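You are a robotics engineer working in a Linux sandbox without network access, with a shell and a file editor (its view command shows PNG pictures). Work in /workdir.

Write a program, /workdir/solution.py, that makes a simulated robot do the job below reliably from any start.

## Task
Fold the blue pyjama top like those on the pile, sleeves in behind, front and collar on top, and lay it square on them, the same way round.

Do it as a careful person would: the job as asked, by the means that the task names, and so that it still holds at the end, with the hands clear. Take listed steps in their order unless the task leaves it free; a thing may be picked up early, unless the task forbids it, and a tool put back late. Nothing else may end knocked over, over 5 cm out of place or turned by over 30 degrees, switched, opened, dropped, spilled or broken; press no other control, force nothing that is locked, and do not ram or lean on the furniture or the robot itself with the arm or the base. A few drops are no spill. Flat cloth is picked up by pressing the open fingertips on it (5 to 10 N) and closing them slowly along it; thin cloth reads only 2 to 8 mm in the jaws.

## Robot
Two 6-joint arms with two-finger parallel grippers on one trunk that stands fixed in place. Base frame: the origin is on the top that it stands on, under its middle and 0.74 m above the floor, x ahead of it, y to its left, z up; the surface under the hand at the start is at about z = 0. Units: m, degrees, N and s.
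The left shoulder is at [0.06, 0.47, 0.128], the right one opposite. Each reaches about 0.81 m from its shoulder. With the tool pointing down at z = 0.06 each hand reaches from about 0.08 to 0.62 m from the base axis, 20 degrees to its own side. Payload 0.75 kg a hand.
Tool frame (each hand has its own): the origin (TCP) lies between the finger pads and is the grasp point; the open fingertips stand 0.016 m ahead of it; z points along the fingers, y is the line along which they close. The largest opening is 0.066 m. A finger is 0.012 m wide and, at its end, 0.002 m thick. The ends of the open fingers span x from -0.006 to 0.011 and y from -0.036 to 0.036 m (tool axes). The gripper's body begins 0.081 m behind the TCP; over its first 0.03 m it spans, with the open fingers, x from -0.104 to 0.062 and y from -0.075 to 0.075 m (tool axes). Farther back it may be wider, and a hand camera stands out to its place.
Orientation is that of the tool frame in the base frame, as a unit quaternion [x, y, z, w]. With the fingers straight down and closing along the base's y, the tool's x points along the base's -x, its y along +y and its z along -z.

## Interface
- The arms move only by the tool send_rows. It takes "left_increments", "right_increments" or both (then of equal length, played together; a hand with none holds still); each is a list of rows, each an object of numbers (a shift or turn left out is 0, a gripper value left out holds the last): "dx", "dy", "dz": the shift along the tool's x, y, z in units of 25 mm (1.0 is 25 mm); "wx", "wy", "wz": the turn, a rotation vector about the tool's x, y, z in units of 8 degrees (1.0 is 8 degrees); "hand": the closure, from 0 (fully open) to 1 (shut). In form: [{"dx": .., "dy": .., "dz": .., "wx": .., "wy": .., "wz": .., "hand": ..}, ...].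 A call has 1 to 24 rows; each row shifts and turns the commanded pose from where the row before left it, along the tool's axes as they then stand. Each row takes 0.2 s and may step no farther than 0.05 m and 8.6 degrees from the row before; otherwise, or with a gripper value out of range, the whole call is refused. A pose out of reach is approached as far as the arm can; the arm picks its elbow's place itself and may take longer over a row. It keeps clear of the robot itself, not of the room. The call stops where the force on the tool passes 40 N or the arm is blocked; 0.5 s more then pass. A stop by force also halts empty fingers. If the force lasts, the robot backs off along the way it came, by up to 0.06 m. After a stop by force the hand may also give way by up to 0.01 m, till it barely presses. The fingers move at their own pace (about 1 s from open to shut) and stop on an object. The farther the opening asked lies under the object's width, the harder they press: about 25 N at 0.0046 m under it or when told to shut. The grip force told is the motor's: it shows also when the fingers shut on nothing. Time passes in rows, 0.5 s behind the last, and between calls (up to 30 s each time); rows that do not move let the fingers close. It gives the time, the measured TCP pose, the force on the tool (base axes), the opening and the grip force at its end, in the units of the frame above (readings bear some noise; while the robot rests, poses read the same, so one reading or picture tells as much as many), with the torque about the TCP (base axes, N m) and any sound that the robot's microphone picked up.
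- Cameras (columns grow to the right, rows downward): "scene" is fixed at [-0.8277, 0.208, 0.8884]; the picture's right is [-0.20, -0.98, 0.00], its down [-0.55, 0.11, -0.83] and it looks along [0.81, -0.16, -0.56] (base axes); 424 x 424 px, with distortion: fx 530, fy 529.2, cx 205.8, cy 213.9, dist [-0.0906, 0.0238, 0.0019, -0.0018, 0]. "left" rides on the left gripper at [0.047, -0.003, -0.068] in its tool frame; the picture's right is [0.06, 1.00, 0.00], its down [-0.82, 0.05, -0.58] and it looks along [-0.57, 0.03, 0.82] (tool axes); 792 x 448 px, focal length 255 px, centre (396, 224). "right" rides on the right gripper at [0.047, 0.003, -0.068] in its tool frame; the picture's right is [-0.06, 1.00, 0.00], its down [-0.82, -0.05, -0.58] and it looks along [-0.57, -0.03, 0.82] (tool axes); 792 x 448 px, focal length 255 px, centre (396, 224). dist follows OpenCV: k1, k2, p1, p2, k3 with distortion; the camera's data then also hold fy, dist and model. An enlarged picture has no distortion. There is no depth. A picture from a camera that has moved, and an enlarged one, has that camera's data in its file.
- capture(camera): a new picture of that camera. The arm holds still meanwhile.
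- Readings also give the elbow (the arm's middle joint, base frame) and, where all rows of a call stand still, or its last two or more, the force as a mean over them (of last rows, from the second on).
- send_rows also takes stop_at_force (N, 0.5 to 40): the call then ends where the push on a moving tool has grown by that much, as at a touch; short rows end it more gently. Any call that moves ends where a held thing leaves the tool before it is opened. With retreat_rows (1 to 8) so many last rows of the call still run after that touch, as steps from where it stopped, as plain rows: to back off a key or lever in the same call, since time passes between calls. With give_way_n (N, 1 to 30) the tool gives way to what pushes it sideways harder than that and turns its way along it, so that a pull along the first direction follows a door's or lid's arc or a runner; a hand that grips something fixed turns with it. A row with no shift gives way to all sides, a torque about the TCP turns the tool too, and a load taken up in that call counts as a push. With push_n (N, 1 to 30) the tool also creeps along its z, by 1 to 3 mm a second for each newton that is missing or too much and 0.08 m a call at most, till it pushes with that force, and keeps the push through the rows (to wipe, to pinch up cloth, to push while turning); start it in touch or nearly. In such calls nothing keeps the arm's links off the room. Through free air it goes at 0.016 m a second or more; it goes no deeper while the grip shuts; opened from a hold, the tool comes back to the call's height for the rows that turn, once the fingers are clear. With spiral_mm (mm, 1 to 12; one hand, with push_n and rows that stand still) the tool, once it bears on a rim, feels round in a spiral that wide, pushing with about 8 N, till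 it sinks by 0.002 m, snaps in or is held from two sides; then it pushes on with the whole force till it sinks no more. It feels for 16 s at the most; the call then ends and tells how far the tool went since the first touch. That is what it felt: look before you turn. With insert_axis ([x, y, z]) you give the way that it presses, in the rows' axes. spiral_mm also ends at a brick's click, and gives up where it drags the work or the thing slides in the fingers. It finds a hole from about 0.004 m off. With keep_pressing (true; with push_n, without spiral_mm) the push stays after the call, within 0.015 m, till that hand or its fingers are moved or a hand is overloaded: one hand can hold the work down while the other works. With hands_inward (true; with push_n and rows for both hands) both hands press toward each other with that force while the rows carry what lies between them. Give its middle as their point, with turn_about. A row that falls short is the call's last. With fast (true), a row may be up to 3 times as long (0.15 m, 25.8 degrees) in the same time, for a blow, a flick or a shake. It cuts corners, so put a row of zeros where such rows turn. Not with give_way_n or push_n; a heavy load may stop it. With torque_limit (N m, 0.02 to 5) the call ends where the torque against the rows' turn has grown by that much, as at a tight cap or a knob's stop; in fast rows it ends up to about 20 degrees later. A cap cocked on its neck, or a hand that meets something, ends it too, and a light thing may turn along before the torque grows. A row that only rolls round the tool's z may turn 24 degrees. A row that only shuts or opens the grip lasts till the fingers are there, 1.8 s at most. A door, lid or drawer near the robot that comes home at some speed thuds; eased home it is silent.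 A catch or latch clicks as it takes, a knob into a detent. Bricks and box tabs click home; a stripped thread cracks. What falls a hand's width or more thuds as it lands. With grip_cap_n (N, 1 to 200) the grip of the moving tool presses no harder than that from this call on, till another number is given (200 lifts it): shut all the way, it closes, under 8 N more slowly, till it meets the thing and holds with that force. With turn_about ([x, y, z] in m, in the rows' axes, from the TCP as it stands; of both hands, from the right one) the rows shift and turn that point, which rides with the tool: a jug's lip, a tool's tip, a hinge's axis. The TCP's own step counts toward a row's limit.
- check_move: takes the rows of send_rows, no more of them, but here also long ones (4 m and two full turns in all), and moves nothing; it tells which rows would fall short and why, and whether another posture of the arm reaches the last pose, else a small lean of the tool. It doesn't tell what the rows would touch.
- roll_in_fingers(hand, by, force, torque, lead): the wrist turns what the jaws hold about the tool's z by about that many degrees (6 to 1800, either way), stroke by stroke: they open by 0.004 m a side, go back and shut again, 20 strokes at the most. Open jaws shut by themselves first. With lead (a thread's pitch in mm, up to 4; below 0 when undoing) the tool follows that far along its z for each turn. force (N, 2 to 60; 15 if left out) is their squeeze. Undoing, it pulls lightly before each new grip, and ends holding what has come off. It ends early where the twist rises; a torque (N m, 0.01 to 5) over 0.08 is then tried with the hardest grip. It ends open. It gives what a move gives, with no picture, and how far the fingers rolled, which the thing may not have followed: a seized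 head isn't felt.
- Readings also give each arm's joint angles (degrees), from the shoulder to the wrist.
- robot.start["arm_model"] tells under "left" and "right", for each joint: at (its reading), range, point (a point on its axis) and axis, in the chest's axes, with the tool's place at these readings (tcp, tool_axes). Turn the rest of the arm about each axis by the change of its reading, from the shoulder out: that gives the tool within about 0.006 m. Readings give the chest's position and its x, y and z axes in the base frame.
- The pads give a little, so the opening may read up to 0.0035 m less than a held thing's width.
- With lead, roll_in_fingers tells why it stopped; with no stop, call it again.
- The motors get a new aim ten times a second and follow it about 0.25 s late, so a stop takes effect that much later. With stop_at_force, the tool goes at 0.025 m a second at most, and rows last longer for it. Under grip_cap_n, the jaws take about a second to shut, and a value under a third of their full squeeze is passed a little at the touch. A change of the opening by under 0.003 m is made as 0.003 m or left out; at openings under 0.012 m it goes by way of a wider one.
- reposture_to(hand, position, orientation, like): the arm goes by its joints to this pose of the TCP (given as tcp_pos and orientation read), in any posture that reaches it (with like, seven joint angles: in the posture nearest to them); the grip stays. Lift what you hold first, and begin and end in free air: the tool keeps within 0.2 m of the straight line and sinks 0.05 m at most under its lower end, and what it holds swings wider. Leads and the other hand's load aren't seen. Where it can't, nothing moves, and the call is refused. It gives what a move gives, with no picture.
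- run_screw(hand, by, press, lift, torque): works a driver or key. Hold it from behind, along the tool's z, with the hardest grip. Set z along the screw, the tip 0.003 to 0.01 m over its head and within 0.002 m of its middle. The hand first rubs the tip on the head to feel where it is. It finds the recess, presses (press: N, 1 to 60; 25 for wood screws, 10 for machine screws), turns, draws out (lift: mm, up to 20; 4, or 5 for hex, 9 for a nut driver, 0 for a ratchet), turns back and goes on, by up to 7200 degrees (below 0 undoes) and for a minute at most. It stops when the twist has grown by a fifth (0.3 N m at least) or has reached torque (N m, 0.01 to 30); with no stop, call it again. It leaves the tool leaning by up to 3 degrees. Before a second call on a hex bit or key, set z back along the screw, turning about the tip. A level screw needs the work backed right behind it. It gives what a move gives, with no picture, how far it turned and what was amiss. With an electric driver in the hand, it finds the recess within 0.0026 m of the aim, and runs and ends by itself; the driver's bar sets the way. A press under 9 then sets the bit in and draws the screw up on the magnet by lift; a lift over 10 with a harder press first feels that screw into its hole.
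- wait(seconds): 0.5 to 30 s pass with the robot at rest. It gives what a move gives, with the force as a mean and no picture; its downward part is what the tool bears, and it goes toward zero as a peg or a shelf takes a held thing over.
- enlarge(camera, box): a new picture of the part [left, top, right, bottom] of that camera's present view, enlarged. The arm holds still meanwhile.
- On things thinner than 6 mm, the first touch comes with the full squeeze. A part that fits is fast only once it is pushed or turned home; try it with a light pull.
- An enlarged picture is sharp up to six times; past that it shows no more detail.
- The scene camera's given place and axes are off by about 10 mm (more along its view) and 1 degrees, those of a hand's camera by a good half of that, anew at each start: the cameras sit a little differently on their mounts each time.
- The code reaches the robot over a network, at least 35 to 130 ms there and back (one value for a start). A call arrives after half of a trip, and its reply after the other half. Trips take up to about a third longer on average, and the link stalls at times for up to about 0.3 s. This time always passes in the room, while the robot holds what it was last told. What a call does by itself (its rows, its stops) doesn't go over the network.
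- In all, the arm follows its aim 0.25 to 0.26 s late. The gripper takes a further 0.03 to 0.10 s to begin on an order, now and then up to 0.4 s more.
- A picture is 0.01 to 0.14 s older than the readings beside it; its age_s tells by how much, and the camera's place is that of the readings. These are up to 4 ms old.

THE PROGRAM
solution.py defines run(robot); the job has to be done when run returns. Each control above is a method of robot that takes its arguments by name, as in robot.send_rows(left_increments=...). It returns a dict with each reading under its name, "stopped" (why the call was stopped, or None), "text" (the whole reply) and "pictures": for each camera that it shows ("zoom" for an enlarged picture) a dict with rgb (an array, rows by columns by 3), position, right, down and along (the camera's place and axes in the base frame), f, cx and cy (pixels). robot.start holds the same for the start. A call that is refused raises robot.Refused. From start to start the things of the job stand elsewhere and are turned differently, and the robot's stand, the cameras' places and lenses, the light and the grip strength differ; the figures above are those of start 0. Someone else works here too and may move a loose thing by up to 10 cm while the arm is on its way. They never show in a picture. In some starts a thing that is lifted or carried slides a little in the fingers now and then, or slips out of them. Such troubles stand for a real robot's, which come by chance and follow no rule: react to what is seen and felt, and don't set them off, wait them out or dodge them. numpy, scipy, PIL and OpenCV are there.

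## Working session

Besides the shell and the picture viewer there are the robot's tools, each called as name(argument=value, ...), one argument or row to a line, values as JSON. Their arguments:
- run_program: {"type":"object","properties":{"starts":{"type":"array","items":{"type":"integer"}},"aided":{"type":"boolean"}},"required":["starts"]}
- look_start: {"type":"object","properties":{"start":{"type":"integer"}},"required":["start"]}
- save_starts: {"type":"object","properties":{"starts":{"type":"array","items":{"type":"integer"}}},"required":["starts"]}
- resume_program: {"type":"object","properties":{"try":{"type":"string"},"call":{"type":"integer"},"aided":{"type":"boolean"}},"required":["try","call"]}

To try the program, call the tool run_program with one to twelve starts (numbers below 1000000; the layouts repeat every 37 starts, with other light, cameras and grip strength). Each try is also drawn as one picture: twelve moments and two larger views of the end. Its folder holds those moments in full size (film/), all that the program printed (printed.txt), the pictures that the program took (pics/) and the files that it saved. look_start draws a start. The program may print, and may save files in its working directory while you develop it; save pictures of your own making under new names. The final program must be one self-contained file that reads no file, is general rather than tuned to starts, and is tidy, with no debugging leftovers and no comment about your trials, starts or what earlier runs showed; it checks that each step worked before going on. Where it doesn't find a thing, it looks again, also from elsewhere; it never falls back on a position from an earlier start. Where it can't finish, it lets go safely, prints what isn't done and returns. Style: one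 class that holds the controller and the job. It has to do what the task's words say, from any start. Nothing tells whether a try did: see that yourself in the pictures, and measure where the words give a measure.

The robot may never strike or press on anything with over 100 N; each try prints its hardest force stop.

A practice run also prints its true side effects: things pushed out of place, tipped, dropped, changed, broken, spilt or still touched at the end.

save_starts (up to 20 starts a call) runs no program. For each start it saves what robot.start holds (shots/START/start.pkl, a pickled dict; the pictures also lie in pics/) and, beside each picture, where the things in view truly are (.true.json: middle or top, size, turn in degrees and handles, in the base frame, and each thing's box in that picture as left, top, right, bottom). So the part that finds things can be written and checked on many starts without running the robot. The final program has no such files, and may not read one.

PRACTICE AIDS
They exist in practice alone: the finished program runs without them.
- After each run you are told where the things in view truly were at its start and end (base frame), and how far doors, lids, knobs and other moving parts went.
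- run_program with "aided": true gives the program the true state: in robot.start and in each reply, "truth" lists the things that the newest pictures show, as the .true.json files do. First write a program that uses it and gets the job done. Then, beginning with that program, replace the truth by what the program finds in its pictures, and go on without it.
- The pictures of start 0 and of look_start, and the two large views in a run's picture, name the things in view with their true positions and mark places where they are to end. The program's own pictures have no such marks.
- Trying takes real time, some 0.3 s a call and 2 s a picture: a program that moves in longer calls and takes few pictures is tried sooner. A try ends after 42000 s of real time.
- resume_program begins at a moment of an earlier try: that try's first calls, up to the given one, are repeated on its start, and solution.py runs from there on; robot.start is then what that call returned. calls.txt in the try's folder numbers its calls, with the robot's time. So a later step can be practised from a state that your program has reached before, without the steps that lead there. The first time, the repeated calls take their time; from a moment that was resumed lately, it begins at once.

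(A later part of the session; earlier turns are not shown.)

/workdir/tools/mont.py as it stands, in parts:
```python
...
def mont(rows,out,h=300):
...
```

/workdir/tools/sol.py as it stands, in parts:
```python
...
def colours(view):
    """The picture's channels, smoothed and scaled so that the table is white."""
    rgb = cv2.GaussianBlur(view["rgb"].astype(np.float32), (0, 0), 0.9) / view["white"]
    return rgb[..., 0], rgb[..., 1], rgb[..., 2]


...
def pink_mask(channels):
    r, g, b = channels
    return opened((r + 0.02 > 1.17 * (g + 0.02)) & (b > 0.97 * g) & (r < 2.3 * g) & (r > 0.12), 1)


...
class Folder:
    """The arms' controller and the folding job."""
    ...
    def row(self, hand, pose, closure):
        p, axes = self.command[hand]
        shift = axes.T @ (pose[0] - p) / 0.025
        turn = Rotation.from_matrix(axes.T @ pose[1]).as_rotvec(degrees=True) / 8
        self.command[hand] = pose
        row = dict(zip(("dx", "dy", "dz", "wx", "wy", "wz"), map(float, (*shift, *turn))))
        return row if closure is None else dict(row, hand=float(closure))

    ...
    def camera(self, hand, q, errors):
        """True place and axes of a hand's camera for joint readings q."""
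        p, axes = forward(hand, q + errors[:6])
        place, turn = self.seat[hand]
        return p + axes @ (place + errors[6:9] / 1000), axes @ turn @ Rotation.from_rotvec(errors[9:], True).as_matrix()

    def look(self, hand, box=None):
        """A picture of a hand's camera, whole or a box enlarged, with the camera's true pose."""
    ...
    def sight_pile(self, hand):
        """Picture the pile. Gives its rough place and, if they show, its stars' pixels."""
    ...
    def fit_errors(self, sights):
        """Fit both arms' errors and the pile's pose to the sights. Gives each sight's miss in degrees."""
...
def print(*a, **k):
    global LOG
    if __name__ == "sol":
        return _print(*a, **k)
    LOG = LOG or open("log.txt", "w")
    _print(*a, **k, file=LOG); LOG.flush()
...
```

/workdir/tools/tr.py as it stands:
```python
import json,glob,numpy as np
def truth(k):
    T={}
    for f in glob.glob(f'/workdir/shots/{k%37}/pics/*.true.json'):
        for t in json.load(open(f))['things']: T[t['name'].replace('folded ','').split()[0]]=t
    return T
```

```bash
cd /workdir && cat runs/017_start159/log.txt | head -20; head -40 runs/017_start159/calls.txt; ls runs/017_start159/pics | head -40; cat tools/mont.py; cat tools/replay.py
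```

```text
{'PLEATS': [[(-0.035, 0.07500000000000001, 0.5, np.float64(-0.025)), (0.07, 0.060000000000000005, 0.4, np.float64(-0.020000000000000004))], [(-0.05, 0.01, 0.275, np.float64(-0.0075000000000000015)), (-0.115, 0, 0.205, np.float64(-0.0004999999999999977))], [(-0.09, 0, 0.185, np.float64(-0.0)), (-0.02, 0, 0.145, np.float64(-0.0))], [(0.05, 0, 0.09, np.float64(-0.0)), (0.1, 0, 0.04, np.float64(-0.0))]], 'HANG': [(-0.04, 0.13, 0.53, np.float64(-0.025)), (-0.04, 0.07500000000000001, 0.53, np.float64(-0.025))], 'LINE_ENDS': (0.018, 0.085)}
Traceback (most recent call last):
  File "solution.py", line 1187, in run
    experiment(f)
    ~~~~~~~~~~^^^
  File "solution.py", line 1266, in experiment
    top = prepare(f)
  File "solution.py", line 1238, in prepare
    f.calibrate(); f.side = 1 if f.pile[1] > 0 else -1
    ~~~~~~~~~~~^^
  File "solution.py", line 1168, in calibrate
    m = super().calibrate(); s.show("cal"); print("misses", m.round(2), "pile", s.pile, "true", s.true_pile()); return m
  File "solution.py", line 814, in calibrate
    raise GiveUp("the cameras cannot be calibrated on the pile")
<run_path>.GiveUp: the cameras cannot be calibrated on the pile

1 1.6 s send_rows
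2 1.7 s capture
3 1.9 s enlarge
4 2.0 s capture
5 3.4 s send_rows
6 5.0 s send_rows
7 6.2 s wait
8 6.3 s capture
9 6.4 s enlarge
10 8.3 s send_rows
11 9.5 s wait
12 9.6 s capture
13 9.7 s enlarge
14 11.2 s send_rows
15 12.2 s wait
16 12.3 s capture
17 12.4 s enlarge
18 14.2 s send_rows
19 15.3 s wait
20 15.4 s capture
21 15.6 s enlarge
22 17.6 s send_rows
23 18.7 s wait
24 18.8 s capture
25 19.0 s enlarge
26 20.7 s send_rows
27 21.7 s wait
28 21.8 s capture
29 21.9 s enlarge
30 23.8 s send_rows
31 24.9 s wait
32 25.0 s capture
33 25.1 s enlarge
34 27.2 s send_rows
35 28.3 s wait
36 28.4 s capture
37 28.5 s enlarge
38 30.4 s send_rows
39 32.4 s send_rows
40 33.5 s wait
000_left.json
000_left.png
000_right.json
000_right.png
000_scene.json
000_scene.png
002_left.json
002_left.png
003_zoom.json
003_zoom.png
004_right.json
004_right.png
009_left.json
009_left.png
010_zoom.json
010_zoom.png
013_left.json
013_left.png
014_zoom.json
014_zoom.png
018_left.json
018_left.png
019_zoom.json
019_zoom.png
022_left.json
022_left.png
023_zoom.json
023_zoom.png
027_left.json
027_left.png
028_zoom.json
028_zoom.png
031_left.json
031_left.png
032_zoom.json
032_zoom.png
036_left.json
036_left.png
037_zoom.json
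037_zoom.png
import sys,glob,cv2,numpy as np
def mont(rows,out,h=300):
    R=[]
    for row in rows:
        ims=[]
        for f in row:
            im=cv2.imread(f) if isinstance(f,str) else f
            im=cv2.resize(im,(int(im.shape[1]*h/im.shape[0]),h),interpolation=cv2.INTER_AREA)
            if isinstance(f,str): cv2.putText(im,f.split('/')[1].split('start')[-1]+':'+f.split('/')[-1][:-4],(3,14),0,0.45,(0,0,255),1)
            ims.append(im)
        if ims: R.append(np.hstack(ims))
    W=max(r.shape[1] for r in R)
    cv2.imwrite(out,np.vstack([np.pad(r,((0,0),(0,W-r.shape[1]),(0,0))) for r in R]))
if __name__=="__main__":
    run,pat,h=sys.argv[1],sys.argv[2],int(sys.argv[3])
    ds=[f'runs/{run}_start{s}' for s in sys.argv[4:]] or sorted(glob.glob(f'runs/{run}_start*'))
    mont([sorted(glob.glob(f'{d}/{pat}')) for d in ds],'v/m.png',h)
"""Offline views from a try's pictures."""
import sys,glob,json,pickle,numpy as np,cv2
sys.path.insert(0,'/workdir/tools'); import sol
def folder(run,s):
    d=f'/workdir/runs/{run}_start{s}'; c=pickle.load(open(d+'/cal.pkl','rb'))
    f=sol.Folder.__new__(sol.Folder); f.__dict__.update(c); f.brightest={h:v.astype('f4')/100 for h,v in c['brightest'].items()}; f.dir=d
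    f.cloth=np.zeros(sol.MAP_SHAPE,bool); f.side=1 if f.pile[1]>0 else -1; f.edge=.56; f.state={}
    return f
def view(f,path):
    hand='left' if 'left' in path.split('/')[-1] else 'right'; j=json.load(open(path[:-4]+'.json'))
    pic=dict(rgb=cv2.imread(path)[...,::-1].copy(),position=np.array(j['position']),right=j['right'],down=j['down'],along=j['along'],f=j['f'],cx=j['cx'],cy=j['cy'])
    class R:
        def capture(s,camera): return dict(pictures={hand:pic})
    f.robot=R(); return f.look(hand)
```

```bash
cd /workdir && python3 - <<'E'
import sys,glob; sys.path.insert(0,'tools')
from mont import mont
rows=[]
for s in (159,173):
    fs=sorted(glob.glob(f'runs/017_start{s}/pics/*'));fs=[f for f in fs if f.endswith('png')]
    z=[f for f in fs if 'zoom' in f][:17]
    rows+= [z[:6],z[6:12],z[12:17]]
mont(rows,'v/m.png',170)
E
sed -n 40,80p runs/017_start159/calls.txt | tr '\n' ';'
```

```text
40 33.5 s wait;41 33.6 s capture;42 33.7 s enlarge;43 35.2 s send_rows;44 36.3 s wait;45 36.4 s capture;46 36.5 s enlarge;47 38.0 s send_rows;48 39.1 s wait;49 39.2 s capture;50 39.3 s enlarge;51 40.8 s send_rows;52 41.9 s wait;53 42.0 s capture;54 42.1 s enlarge;55 44.4 s send_rows;56 45.5 s wait;57 45.5 s capture;58 45.7 s enlarge;59 48.0 s send_rows;60 49.0 s wait;61 49.1 s capture;62 49.2 s enlarge;63 51.1 s send_rows;64 52.2 s wait;65 52.3 s capture;66 52.4 s enlarge;67 54.2 s send_rows;68 55.3 s wait;69 55.4 s capture;70 55.5 s enlarge;71 58.6 s send_rows;72 58.7 s capture;73 58.9 s enlarge;74 59.0 s capture;75 60.5 s send_rows;76 62.0 s send_rows;77 63.2 s wait;78 63.2 s capture;79 63.4 s enlarge;80 65.2 s send_rows;
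```

View /workdir/v/m.png

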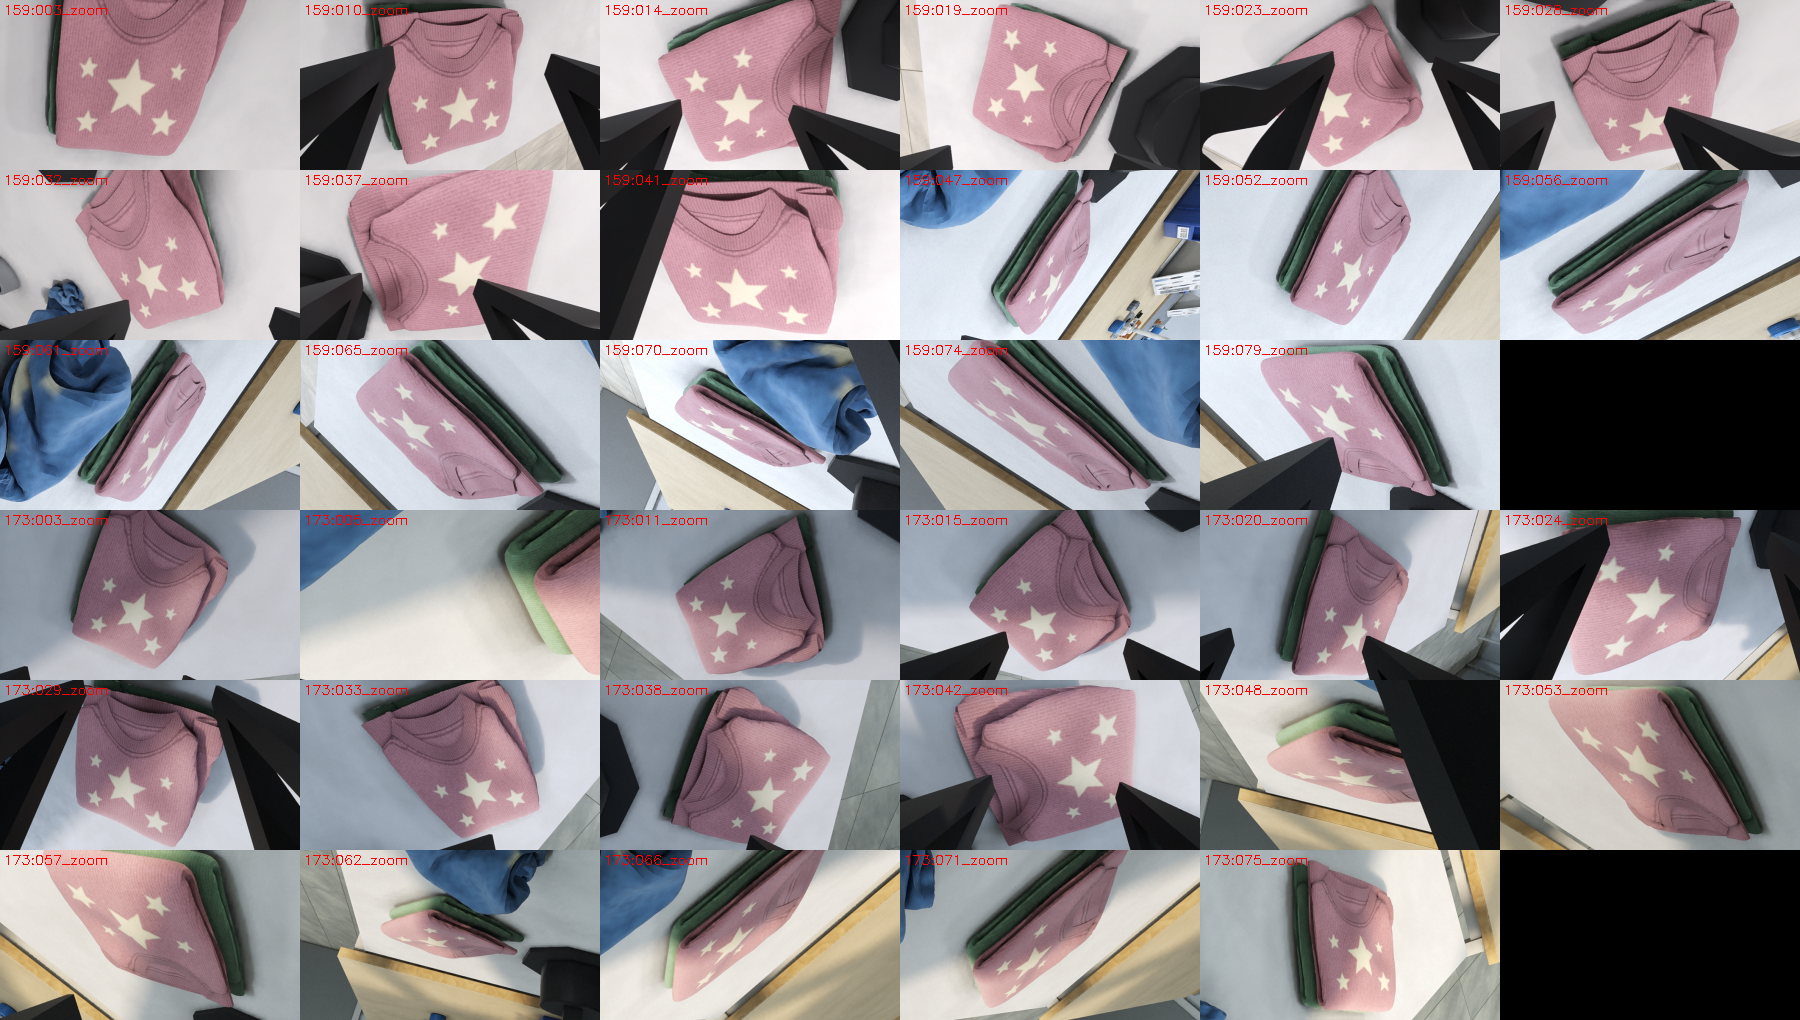

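```bash
cd /workdir && cat tools/fake.py; cat runs/017_start159/pics/047_zoom.json; ls runs/017_start159; cat tools/t12.py
```

```text
"""Kinematics-only stand-in, to catch reach errors and typos before a real try."""
import sys, pickle, json, glob, os, importlib, numpy as np
sys.path.insert(0, '/workdir/tools')
import sol
from scipy.spatial.transform import Rotation
class Fake:
    class Refused(Exception): pass
    def __init__(s, k):
        s.start = pickle.load(open(f'/workdir/shots/{k}/start.pkl', 'rb')); T = {}
        for f in glob.glob(f'/workdir/shots/{k}/pics/*.true.json'):
            for t in json.load(open(f))['things']: T[t['name']] = t
        s.start['truth'] = list(T.values()); s.st = dict(s.start); s.st['text'] = ''; s.st['stopped'] = None; s.st['t'] = 0
        s.p = {h: (np.array(s.st[h + '_tcp_pos']), Rotation.from_quat(s.st[h + '_orientation']).as_matrix()) for h in sol.SIDES}; s.warn = set()
    def send_rows(s, fast=False, **kw):
        n = max(len(kw.get(h + '_increments', [])) for h in sol.SIDES); assert 0 < n <= 24
        for i in range(n):
            for h in sol.SIDES:
                if h + '_increments' not in kw: continue
                r = kw[h + '_increments'][i]; p, R = s.p[h]
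                d = np.array([r['dx'], r['dy'], r['dz']]) * .025; w = np.array([r['wx'], r['wy'], r['wz']]) * 8
                assert np.linalg.norm(d) <= .05 * (3 if fast else 1) and np.linalg.norm(w) <= 8.6 * (3 if fast else 1), (h, d, w)
                s.p[h] = (p + R @ d, R @ Rotation.from_rotvec(w, degrees=True).as_matrix())
                q = sol.inverse(h, *s.p[h])
                if np.isnan(q).any() or (q < sol.JOINT_MIN - 8).any() or (q > sol.JOINT_MAX + 5).any(): s.warn.add(f'{h} limit t={s.st["t"]:.0f} {s.p[h][0].round(2)} {None if q is None else q.round()}')
                if 'hand' in r: s.st[h + '_finger_gap'] = max(0.004, .066 * (1 - r['hand']))
        s.st['t'] += .2 * n + .6
        for h in sol.SIDES:
            s.st[h + '_tcp_pos'] = s.p[h][0]; s.st[h + '_orientation'] = Rotation.from_matrix(s.p[h][1]).as_quat()
        return dict(s.st)
    def wait(s, seconds): s.st['t'] += seconds; return dict(s.st)
    def capture(s, camera): return dict(s.st, pictures=s.start['pictures'])
    def enlarge(s, camera, box): return dict(s.st, pictures=dict(zoom=s.start['pictures'][camera]))
{"position": [0.3666, -0.1198, 0.2478], "right": [-0.2326, 0.7518, 0.6169], "down": [0.8613, -0.1355, 0.4898], "along": [0.4518, 0.6453, -0.6161], "f": 657.4, "cx": -97.1, "cy": 566.4, "age_s": 0.031}calls.txt
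film
film.png
log.txt
pics
printed.txt
solution.py
"""Dry run of spread, align and fold for reach. env V verbose, VAR variant index"""
import sys,os,time; sys.path.insert(0,'/workdir/tools')
from fake import *; from tr import truth
import cv2; from sol import *
os.makedirs('/tmp/w',exist_ok=True); os.chdir('/tmp/w'); rnd=np.random.default_rng(int(os.environ.get('SEED',1)))
if os.environ.get('VAR'): sol.__dict__.update(sol.VARS[int(os.environ['VAR'])])
for k in [int(a) for a in sys.argv[1:]] or range(37):
    r=Fake(k); f=sol.DevFolder(r); L=[]; sol.print=lambda *a,**k:L.append(' '.join(map(str,a))); T=truth(k); f.scene=f.both=lambda *a:None
    f.side=1 if T['pink']['centre'][1]>0 else -1; f.edge=min(.56,{5:.37,33:.362,22:.42,4:.416}.get(k,.5)) if f.side>0 else .56
    f.pile=np.array([min(0.26,f.edge-0.12),0.205*f.side,90+90*f.side])+rnd.uniform(-1,1,3)*[.02,.02,10]
    m=np.zeros(sol.MAP_SHAPE,'u1'); c=np.array(T['blue']['own_corners'])[:2,:2]; cv2.line(m,*[tuple(to_cell(p).astype(int).tolist()) for p in c],1,5); f.cloth=m>0
    f.travel({h:f.home(h) for h in sol.SIDES}); y=-.115*f.side; toward=-f.side*(-1 if os.environ.get('FLIP') else 1); stage='spread'; t0=time.time()
    try:
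        f.spread(y,toward); x=(0.205 if toward>0 else min(.43,f.edge-.025)); stage='align'
        a=(0 if toward>0 else 180)+rnd.uniform(-5,5); top=dict(origin=np.array([x+rnd.uniform(-.02,.02),y-f.side*rnd.uniform(.02,.07)]),axes=rot(2,a)[:2,:2],length=.232,star=.06,shoulders={1:.122,-1:.122})
        f.travel({h:f.home(h) for h in sol.SIDES}); f.align(top); stage='fold'
        top['origin']=top['origin']+.032*top['axes'][:,0]; top["length"]=.2; top["star"]=.088; top['shoulders']={1:.138,-1:.138}
        f.travel({h:f.home(h) for h in sol.SIDES}); f.fold_onto_pile(top); stage='look'; h=SIDES[f.side<0]; o=f.overhead(h,at(f.pile,.07),.42); stage='ok'
    except sol.GiveUp as e: stage+=repr(e)
    if os.environ.get("V"): print(*L,sep="\n"); print(o,o[0]+o[1]@f.seat[h][0])
    print(k,f.side,stage,f.pile,top['origin'],'t',round(r.st['t']),'cpu',round(time.time()-t0),[l for l in L if '!!' in l][:3],sorted(r.warn)[:1])
```

```bash
cd /workdir && cat > tools/t13.py <<'E'
"""Replay the first calibration round of a try from its pictures."""
import sys,glob,json,pickle,os,numpy as np,cv2
sys.path.insert(0,'/workdir/tools'); import sol
from sol import *
def pic(path):
    j=json.load(open(path[:-4]+'.json'))
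    return dict(rgb=cv2.imread(path)[...,::-1].copy(),position=np.array(j['position']),right=j['right'],down=j['down'],along=j['along'],f=j['f'],cx=j['cx'],cy=j['cy'])
def load(run,s,upto=80):
    d=f'/workdir/runs/{run}_start{s}'; fs=[f for f in sorted(glob.glob(d+'/pics/*.png')) if 'scene' not in f][2:]
    st=pickle.load(open(f'/workdir/shots/{s}/start.pkl','rb'))
    class R:
        start=st; k=0
        def capture(r,camera): r.k+=1; assert camera in fs[r.k-1],(camera,fs[r.k-1]); return dict(pictures={camera:pic(fs[r.k-1])})
        def enlarge(r,camera,box): r.k+=1; assert 'zoom' in fs[r.k-1]; return dict(pictures=dict(zoom=pic(fs[r.k-1])))
    r=R(); f=sol.Folder(r); sights=[]
    while r.k<len(fs)-1 and int(fs[r.k].split('/')[-1][:3])<upto:
        n=fs[r.k].split('/')[-1]
        if 'zoom' in n: r.k+=1; continue
        h='left' if 'left' in n else 'right'; place,sight=f.sight_pile(h)
        o=f.camera(h,sight['q'],np.zeros(12))[0] if sight else None
        print(n,place,sight and sight['stars'],o)
        if sight: sights.append(sight)
    return f,sights
if __name__=='__main__':
    for s in sys.argv[2:]:
        f,sights=load(sys.argv[1],int(s)); print(f.fit_errors(sights).round(2),f.pile,f.errors)
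E
ls shots | tr '\n' ' '
```

```text
0 1 10 11 12 13 14 15 16 17 18 19 2 20 21 22 23 24 25 26 27 28 29 3 30 31 32 33 34 35 36 4 5 6 7 8 9 
```

save_starts(
  starts=[159,173],
)

```text
shots/159: start.pkl, pics/000_scene.true.json, pics/000_right.true.json, pics/000_left.true.json
shots/173: start.pkl, pics/000_scene.true.json, pics/000_right.true.json, pics/000_left.true.json
```

```bash
cd /workdir && python3 tools/t13.py 017 159 173; python3 - <<'E'
import sys; sys.path.insert(0,'/workdir/tools')
from tr import truth
import numpy as np
for k in range(37):
    T=truth(k); p=T['pink']; b=T['blue']
    print(k,np.round(p['centre'][:2],2),round(p['yaw']),'heap',np.round(b['centre'][:2],2),'cuffs',np.round(np.array(b['own_corners'])[:2,:2],2).tolist())
E
```

```text
002_left.png [0.281 0.443 0.045] [0 1 2 3 4] [0.258 0.342 0.397]
004_right.png None None None
009_left.png [0.26  0.447 0.045] [0 1 2 3 4] [0.137 0.362 0.279]
013_left.png [0.268 0.41  0.045] [0 1 2 3 4] [0.286 0.346 0.234]
018_left.png [0.271 0.416 0.045] [0 1 2 3 4] [0.242 0.417 0.443]
022_left.png [0.257 0.45  0.045] None None
027_left.png [0.244 0.464 0.045] None None
031_left.png [0.294 0.468 0.045] [0 1 2 3 4] [0.354 0.64  0.274]
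036_left.png [0.31  0.469 0.045] None None
040_left.png [0.277 0.484 0.045] [0 1 2 3 4] [0.091 0.622 0.231]
046_right.png [0.29  0.562 0.045] None None
051_right.png [0.271 0.459 0.045] [0 1 2 3 4] [0.231 0.024 0.35 ]
055_right.png [0.282 0.448 0.045] None None
060_right.png [0.345 0.646 0.045] None None
064_right.png [0.284 0.419 0.045] [0 1 2 3 4] [ 0.274 -0.033  0.249]
069_right.png [0.342 0.802 0.045] None None
073_right.png [0.321 0.45  0.045] None None
078_right.png [0.29  0.46  0.045] [0 1 2 3 4] [0.409 0.021 0.262]
[0.06 0.05 0.08 0.04 0.06 0.05 0.03 0.03 0.03] [ 0.295  0.445 76.947] {'left': array([ 0.511, -0.108,  0.473, -0.981, -0.677, -2.586, -3.867, -7.979, -1.605, -0.185, -0.183,  0.327]), 'right': array([ 1.487,  0.335, -0.116, -4.008,  0.282, -0.631,  1.076, -3.313, -0.401, -0.027, -0.029, -0.008])}
002_left.png [0.3   0.384 0.045] [0 1 2 3] [0.261 0.343 0.398]
004_right.png [0.338 0.231 0.045] None None
010_left.png [0.3   0.383 0.045] None None
014_left.png [0.297 0.376 0.045] None None
019_left.png [0.288 0.369 0.045] None None
023_left.png [0.328 0.372 0.045] None None
028_left.png [0.322 0.398 0.045] None None
032_left.png [0.3   0.385 0.045] [0 1 2 3] [0.297 0.529 0.415]
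037_left.png [0.314 0.4   0.045] None None
041_left.png [0.322 0.406 0.045] None None
047_right.png [0.309 0.262 0.045] None None
052_right.png [0.337 0.375 0.045] None None
056_right.png [0.327 0.333 0.045] None None
061_right.png [0.275 0.181 0.045] None None
065_right.png [0.26  0.194 0.045] [0 1 2 3] [ 0.18  -0.543  0.401]
070_right.png [0.279 0.317 0.045] None None
074_right.png [0.309 0.331 0.045] None None
079_right.png [0.312 0.373 0.045] None None
[0.1  0.09 0.08] [ 0.329  0.399 59.099] {'left': array([ 0.251, -0.329, -0.147, -1.997, -0.064, -1.574,  6.231,  5.004,  7.36 , -0.061,  0.036, -0.121]), 'right': array([-0.433,  0.238,  0.346,  3.616, -0.141,  3.235,  0.836,  3.779,  4.012, -0.037,  0.177,  0.128])}
0 [ 0.16 -0.26] -100 heap [0.18 0.14] cuffs [[0.2, 0.24], [0.21, 0.02]]
1 [0.29 0.27] 69 heap [ 0.33 -0.18] cuffs [[0.32, -0.27], [0.29, -0.06]]
2 [0.23 0.28] 74 heap [ 0.18 -0.13] cuffs [[0.2, -0.22], [0.1, -0.04]]
3 [ 0.23 -0.3 ] -103 heap [0.18 0.21] cuffs [[0.15, 0.3], [0.27, 0.13]]
4 [0.13 0.21] 82 heap [ 0.19 -0.16] cuffs [[0.16, -0.25], [0.16, -0.04]]
5 [0.2 0.2] 72 heap [ 0.14 -0.22] cuffs [[0.1, -0.31], [0.12, -0.1]]
6 [ 0.24 -0.25] -58 heap [0.19 0.23] cuffs [[0.19, 0.33], [0.26, 0.13]]
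7 [0.3  0.39] 118 heap [ 0.28 -0.08] cuffs [[0.29, -0.17], [0.2, 0.02]]
8 [0.1  0.21] 87 heap [ 0.24 -0.14] cuffs [[0.25, -0.24], [0.16, -0.05]]
9 [0.2  0.24] 111 heap [ 0.27 -0.07] cuffs [[0.26, -0.16], [0.22, 0.04]]
10 [ 0.21 -0.27] -61 heap [0.17 0.05] cuffs [[0.2, 0.14], [0.2, -0.07]]
11 [0.3  0.45] 77 heap [0.24 0.09] cuffs [[0.22, 0.0], [0.2, 0.21]]
12 [ 0.12 -0.23] -92 heap [0.09 0.14] cuffs [[0.08, 0.24], [0.15, 0.04]]
13 [0.32 0.52] 111 heap [0.31 0.02] cuffs [[0.28, -0.07], [0.27, 0.14]]
14 [0.26 0.26] 89 heap [ 0.29 -0.14] cuffs [[0.28, -0.24], [0.24, -0.03]]
15 [0.32 0.32] 122 heap [ 0.31 -0.07] cuffs [[0.26, -0.16], [0.3, 0.05]]
16 [ 0.23 -0.29] -92 heap [0.16 0.16] cuffs [[0.2, 0.24], [0.16, 0.03]]
17 [0.17 0.27] 117 heap [ 0.26 -0.23] cuffs [[0.22, -0.31], [0.26, -0.1]]
18 [ 0.14 -0.24] -75 heap [0.15 0.18] cuffs [[0.16, 0.28], [0.21, 0.07]]
19 [ 0.25 -0.24] -124 heap [0.15 0.18] cuffs [[0.15, 0.28], [0.22, 0.08]]
20 [0.33 0.34] 113 heap [ 0.28 -0.15] cuffs [[0.25, -0.24], [0.25, -0.03]]
21 [0.3  0.52] 107 heap [0.28 0.08] cuffs [[0.28, -0.01], [0.21, 0.18]]
22 [0.16 0.22] 109 heap [ 0.15 -0.1 ] cuffs [[0.12, -0.19], [0.13, 0.02]]
23 [ 0.24 -0.26] -99 heap [0.13 0.22] cuffs [[0.11, 0.31], [0.22, 0.14]]
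24 [ 0.26 -0.26] -111 heap [0.18 0.08] cuffs [[0.18, 0.17], [0.24, -0.03]]
25 [0.33 0.4 ] 59 heap [0.3 0. ] cuffs [[0.28, -0.09], [0.27, 0.12]]
26 [0.3  0.23] 85 heap [ 0.19 -0.2 ] cuffs [[0.19, -0.29], [0.12, -0.1]]
27 [0.14 0.21] 60 heap [ 0.3  -0.12] cuffs [[0.28, -0.21], [0.26, -0.0]]
28 [0.25 0.29] 125 heap [ 0.3  -0.11] cuffs [[0.3, -0.2], [0.23, -0.0]]
29 [0.28 0.18] 84 heap [ 0.24 -0.12] cuffs [[0.24, -0.21], [0.17, -0.01]]
30 [0.31 0.41] 59 heap [ 0.27 -0.01] cuffs [[0.26, -0.1], [0.21, 0.1]]
31 [0.21 0.24] 64 heap [ 0.28 -0.09] cuffs [[0.28, -0.19], [0.21, 0.01]]
32 [0.32 0.42] 94 heap [ 0.26 -0.09] cuffs [[0.27, -0.18], [0.19, 0.01]]
33 [0.06 0.24] 92 heap [ 0.14 -0.13] cuffs [[0.1, -0.22], [0.12, -0.01]]
34 [ 0.18 -0.26] -104 heap [0.18 0.17] cuffs [[0.21, 0.27], [0.22, 0.06]]
35 [ 0.25 -0.14] -64 heap [0.15 0.16] cuffs [[0.19, 0.25], [0.18, 0.04]]
36 [0.12 0.23] 93 heap [ 0.19 -0.2 ] cuffs [[0.14, -0.28], [0.18, -0.07]]
```

```bash
cd /workdir && python3 - <<'E'
import sys,glob,pickle; sys.path.insert(0,'tools')
from t13 import *
from mont import mont
d='runs/017_start173'; st=pickle.load(open('shots/173/start.pkl','rb'))
fs=[f for f in sorted(glob.glob(d+'/pics/*.png')) if 'scene' not in f][2:14]
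class R:
    start=st; cur=None
    def capture(r,camera): return dict(pictures={camera:pic(r.cur)})
r=R(); f=sol.Folder(r); row=[]; row2=[]
for p in fs:
    r.cur=p
    if 'zoom' not in p: h='left' if 'left' in p else 'right'
    v=f.look(h); print(p,v['white'])
    im=v['rgb'][...,::-1].copy(); m=pink_mask(colours(v)); cv2.drawContours(im,cv2.findContours(m.astype('u1'),cv2.RETR_LIST,1)[0],-1,(0,255,0),1)
    row.append(im)
mont([row[:3],row[3:6],row[6:9],[cv2.imread(d+'/pics/000_scene.png'),cv2.imread(d+'/pics/000_left.png'),cv2.imread(d+'/pics/000_right.png')]],'v/m.png',330)
E
```

```text
runs/017_start173/pics/002_left.png [164. 174. 187.]
runs/017_start173/pics/003_zoom.png [139. 150. 162.]
runs/017_start173/pics/004_right.png [179. 187. 189.]
runs/017_start173/pics/005_zoom.png [174. 181. 183.]
runs/017_start173/pics/010_left.png [163. 174. 187.]
runs/017_start173/pics/011_zoom.png [135. 145. 157.]
runs/017_start173/pics/014_left.png [166. 176. 190.]
runs/017_start173/pics/015_zoom.png [148. 159. 172.]
runs/017_start173/pics/019_left.png [159. 170. 183.]
runs/017_start173/pics/020_zoom.png [152. 164. 178.]
runs/017_start173/pics/023_left.png [167. 179. 193.]
runs/017_start173/pics/024_zoom.png [147. 159. 171.]
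```

View /workdir/v/m.png

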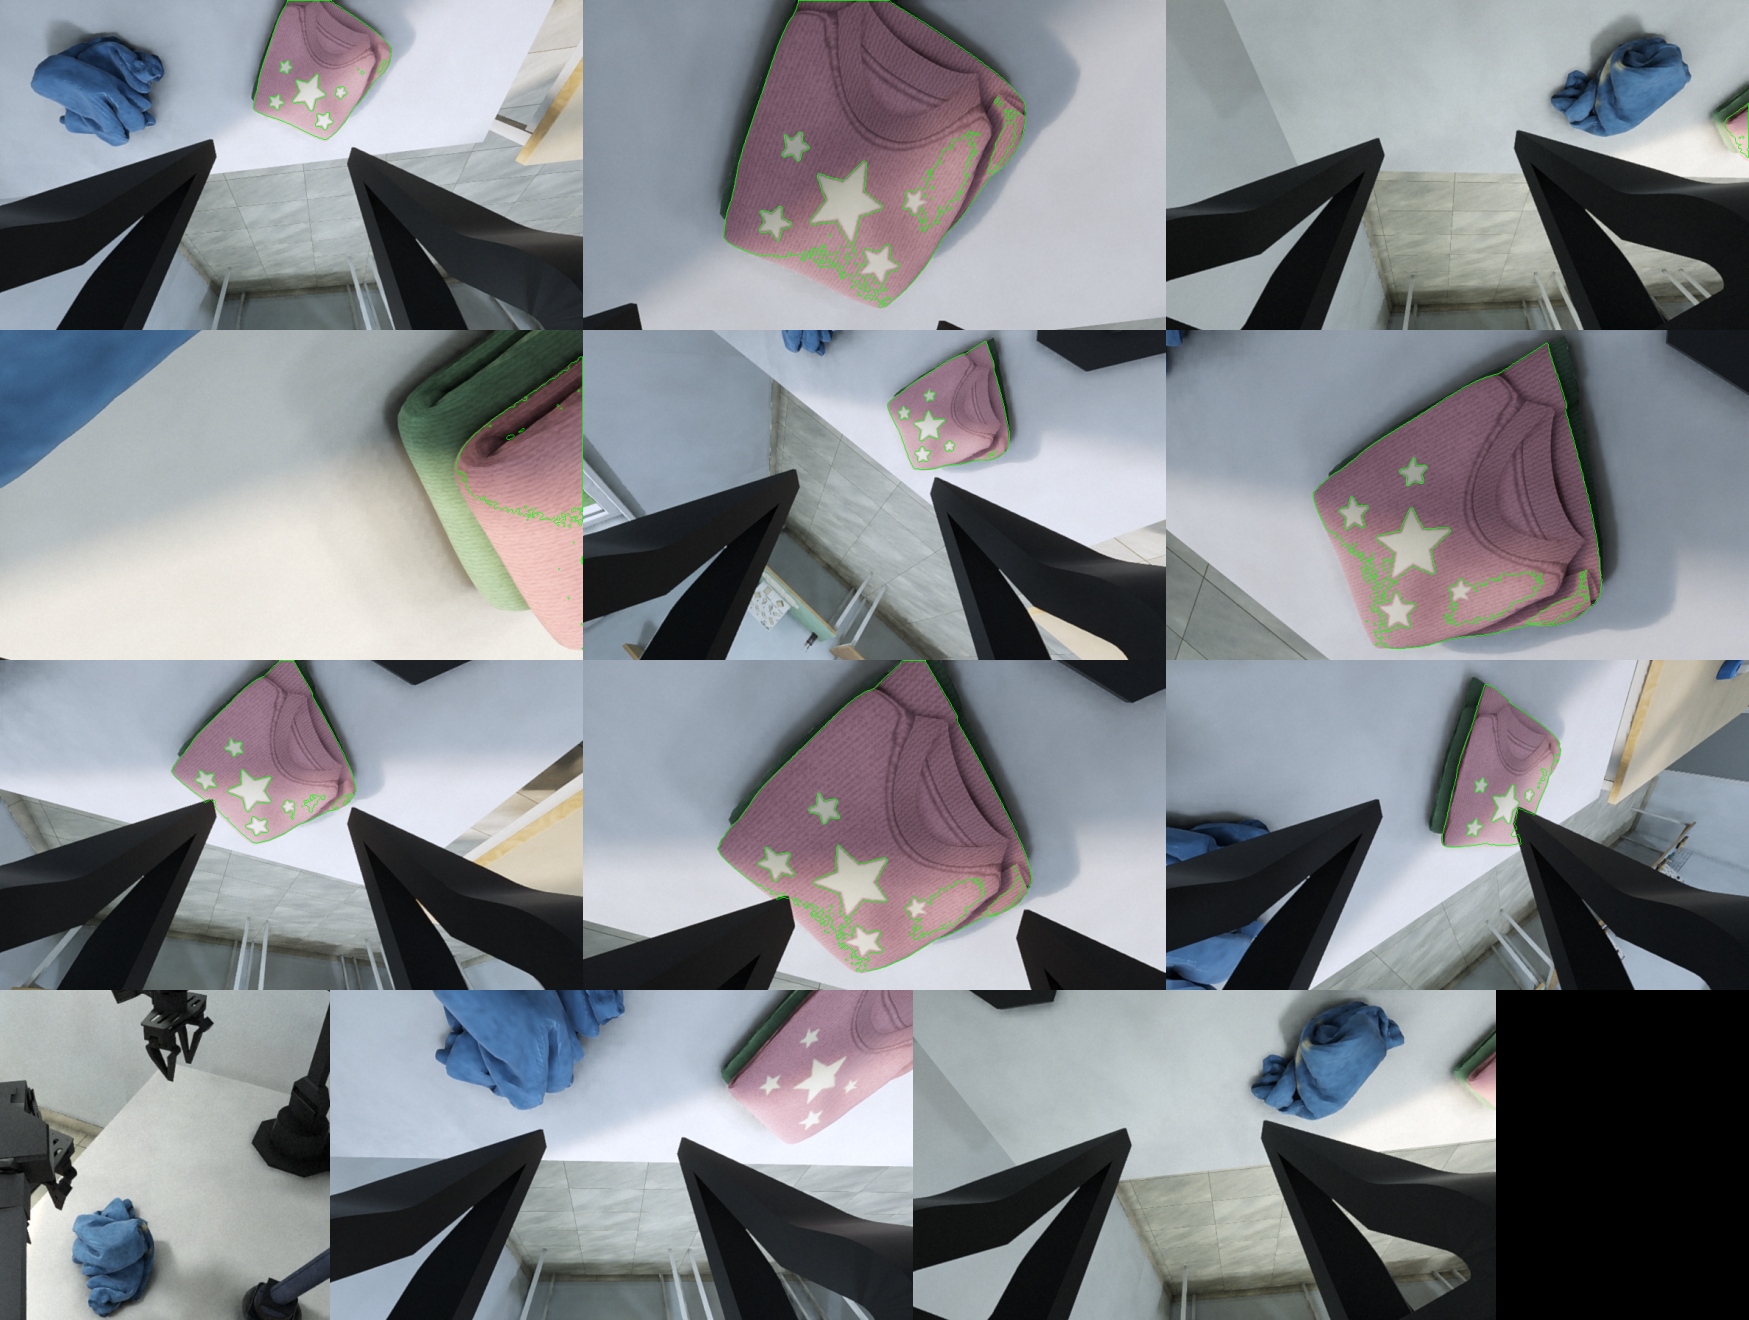

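save_starts(
  starts=[500,501,502,503,504,505,506,507,508,509,510,511,512,513,514,515,516,517,518,519],
)

```text
shots/500: start.pkl, pics/000_scene.true.json, pics/000_right.true.json, pics/000_left.true.json
shots/501: start.pkl, pics/000_scene.true.json, pics/000_right.true.json, pics/000_left.true.json
shots/502: start.pkl, pics/000_scene.true.json, pics/000_right.true.json, pics/000_left.true.json
shots/503: start.pkl, pics/000_scene.true.json, pics/000_right.true.json, pics/000_left.true.json
shots/504: start.pkl, pics/000_scene.true.json, pics/000_right.true.json, pics/000_left.true.json
shots/505: start.pkl, pics/000_scene.true.json, pics/000_right.true.json, pics/000_left.true.json
shots/506: start.pkl, pics/000_scene.true.json, pics/000_right.true.json, pics/000_left.true.json
shots/507: start.pkl, pics/000_scene.true.json, pics/000_right.true.json, pics/000_left.true.json
shots/508: start.pkl, pics/000_scene.true.json, pics/000_right.true.json, pics/000_left.true.json
shots/509: start.pkl, pics/000_scene.true.json, pics/000_right.true.json, pics/000_left.true.json
shots/510: start.pkl, pics/000_scene.true.json, pics/000_right.true.json, pics/000_left.true.json
shots/511: start.pkl, pics/000_scene.true.json, pics/000_right.true.json, pics/000_left.true.json
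shots/512: start.pkl, pics/000_scene.true.json, pics/000_right.true.json, pics/000_left.true.json
shots/513: start.pkl, pics/000_scene.true.json, pics/000_right.true.json, pics/000_left.true.json
shots/514: start.pkl, pics/000_scene.true.json, pics/000_right.true.json, pics/000_left.true.json
shots/515: start.pkl, pics/000_scene.true.json, pics/000_right.true.json, pics/000_left.true.json
shots/516: start.pkl, pics/000_scene.true.json, pics/000_right.true.json, pics/000_left.true.json
shots/517: start.pkl, pics/000_scene.true.json, pics/000_right.true.json, pics/000_left.true.json
shots/518: start.pkl, pics/000_scene.true.json, pics/000_right.true.json, pics/000_left.true.json
shots/519: start.pkl, pics/000_scene.true.json, pics/000_right.true.json, pics/000_left.true.json
```

save_starts(
  starts=[520,521,522,523,524,525,526,527,528,529,530,531,532,533,534,535,536,537,538,539],
)

```text
shots/520: start.pkl, pics/000_scene.true.json, pics/000_right.true.json, pics/000_left.true.json
shots/521: start.pkl, pics/000_scene.true.json, pics/000_right.true.json, pics/000_left.true.json
shots/522: start.pkl, pics/000_scene.true.json, pics/000_right.true.json, pics/000_left.true.json
shots/523: start.pkl, pics/000_scene.true.json, pics/000_right.true.json, pics/000_left.true.json
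shots/524: start.pkl, pics/000_scene.true.json, pics/000_right.true.json, pics/000_left.true.json
shots/525: start.pkl, pics/000_scene.true.json, pics/000_right.true.json, pics/000_left.true.json
shots/526: start.pkl, pics/000_scene.true.json, pics/000_right.true.json, pics/000_left.true.json
shots/527: start.pkl, pics/000_scene.true.json, pics/000_right.true.json, pics/000_left.true.json
shots/528: start.pkl, pics/000_scene.true.json, pics/000_right.true.json, pics/000_left.true.json
shots/529: start.pkl, pics/000_scene.true.json, pics/000_right.true.json, pics/000_left.true.json
shots/530: start.pkl, pics/000_scene.true.json, pics/000_right.true.json, pics/000_left.true.json
shots/531: start.pkl, pics/000_scene.true.json, pics/000_right.true.json, pics/000_left.true.json
shots/532: start.pkl, pics/000_scene.true.json, pics/000_right.true.json, pics/000_left.true.json
shots/533: start.pkl, pics/000_scene.true.json, pics/000_right.true.json, pics/000_left.true.json
shots/534: start.pkl, pics/000_scene.true.json, pics/000_right.true.json, pics/000_left.true.json
shots/535: start.pkl, pics/000_scene.true.json, pics/000_right.true.json, pics/000_left.true.json
shots/536: start.pkl, pics/000_scene.true.json, pics/000_right.true.json, pics/000_left.true.json
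shots/537: start.pkl, pics/000_scene.true.json, pics/000_right.true.json, pics/000_left.true.json
shots/538: start.pkl, pics/000_scene.true.json, pics/000_right.true.json, pics/000_left.true.json
shots/539: start.pkl, pics/000_scene.true.json, pics/000_right.true.json, pics/000_left.true.json
```

```bash
cd /workdir; ls runs | tr '\n' ' '; du -sh runs; df -h . | tail -1
```

```text
002_start1 004_start0 005_start0 005_start1 005_start2 005_start29 005_start3 005_start4 006_start1 006_start17 006_start2 006_start26 006_start27 006_start29 006_start31 006_start4 007_start0 007_start12 007_start13 007_start21 007_start28 007_start29 007_start33 007_start35 008_start0 008_start1 008_start10 008_start14 008_start16 008_start19 008_start24 008_start27 008_start29 008_start31 008_start34 008_start9 009_start0 009_start11 009_start13 009_start15 009_start16 009_start19 009_start20 009_start24 009_start25 009_start30 009_start32 009_start7 010_start11 010_start13 010_start16 010_start21 010_start23 010_start25 010_start3 010_start30 010_start32 010_start50 010_start6 010_start7 011_start11 011_start13 011_start15 011_start16 011_start19 011_start23 011_start25 011_start3 011_start30 011_start32 011_start6 011_start7 012_start11 012_start13 012_start17 012_start20 012_start21 012_start22 012_start25 012_start30 012_start32 012_start33 012_start5 012_start7 013_start0 013_start1 013_start2 013_start3 013_start4 013_start5 014_start39 014_start41 014_start42 014_start44 014_start49 014_start53 014_start57 014_start59 014_start60 014_start63 014_start68 014_start70 015_start102 015_start106 015_start107 015_start75 015_start77 015_start78 015_start81 015_start87 015_start89 015_start90 015_start93 015_start97 016_start111 016_start112 016_start113 016_start114 016_start115 016_start116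 016_start117 016_start118 016_start119 016_start120 016_start123 016_start125 017_start149 017_start151 017_start152 017_start155 017_start158 017_start159 017_start162 017_start163 017_start164 017_start171 017_start173 017_start179 4.3G	runs
/dev/vda        252G  6.2G   76G   8% /
```

```bash
cd /workdir && python3 - <<'E'
import sys,glob,pickle,os; sys.path.insert(0,'tools')
from t13 import *
from mont import mont
rows=[];row=[]
for s in range(500,540):
    d=f'shots/{s}/pics/'
    a=cv2.imread(d+'000_left.png')[:230,100:700]; b=cv2.imread(d+'000_right.png')[:230,100:700]
    row.append(np.hstack([a,b]))
    if len(row)==4: rows.append(row); row=[]
mont(rows,'v/m.png',92)
E
```

```text
(no output)
```

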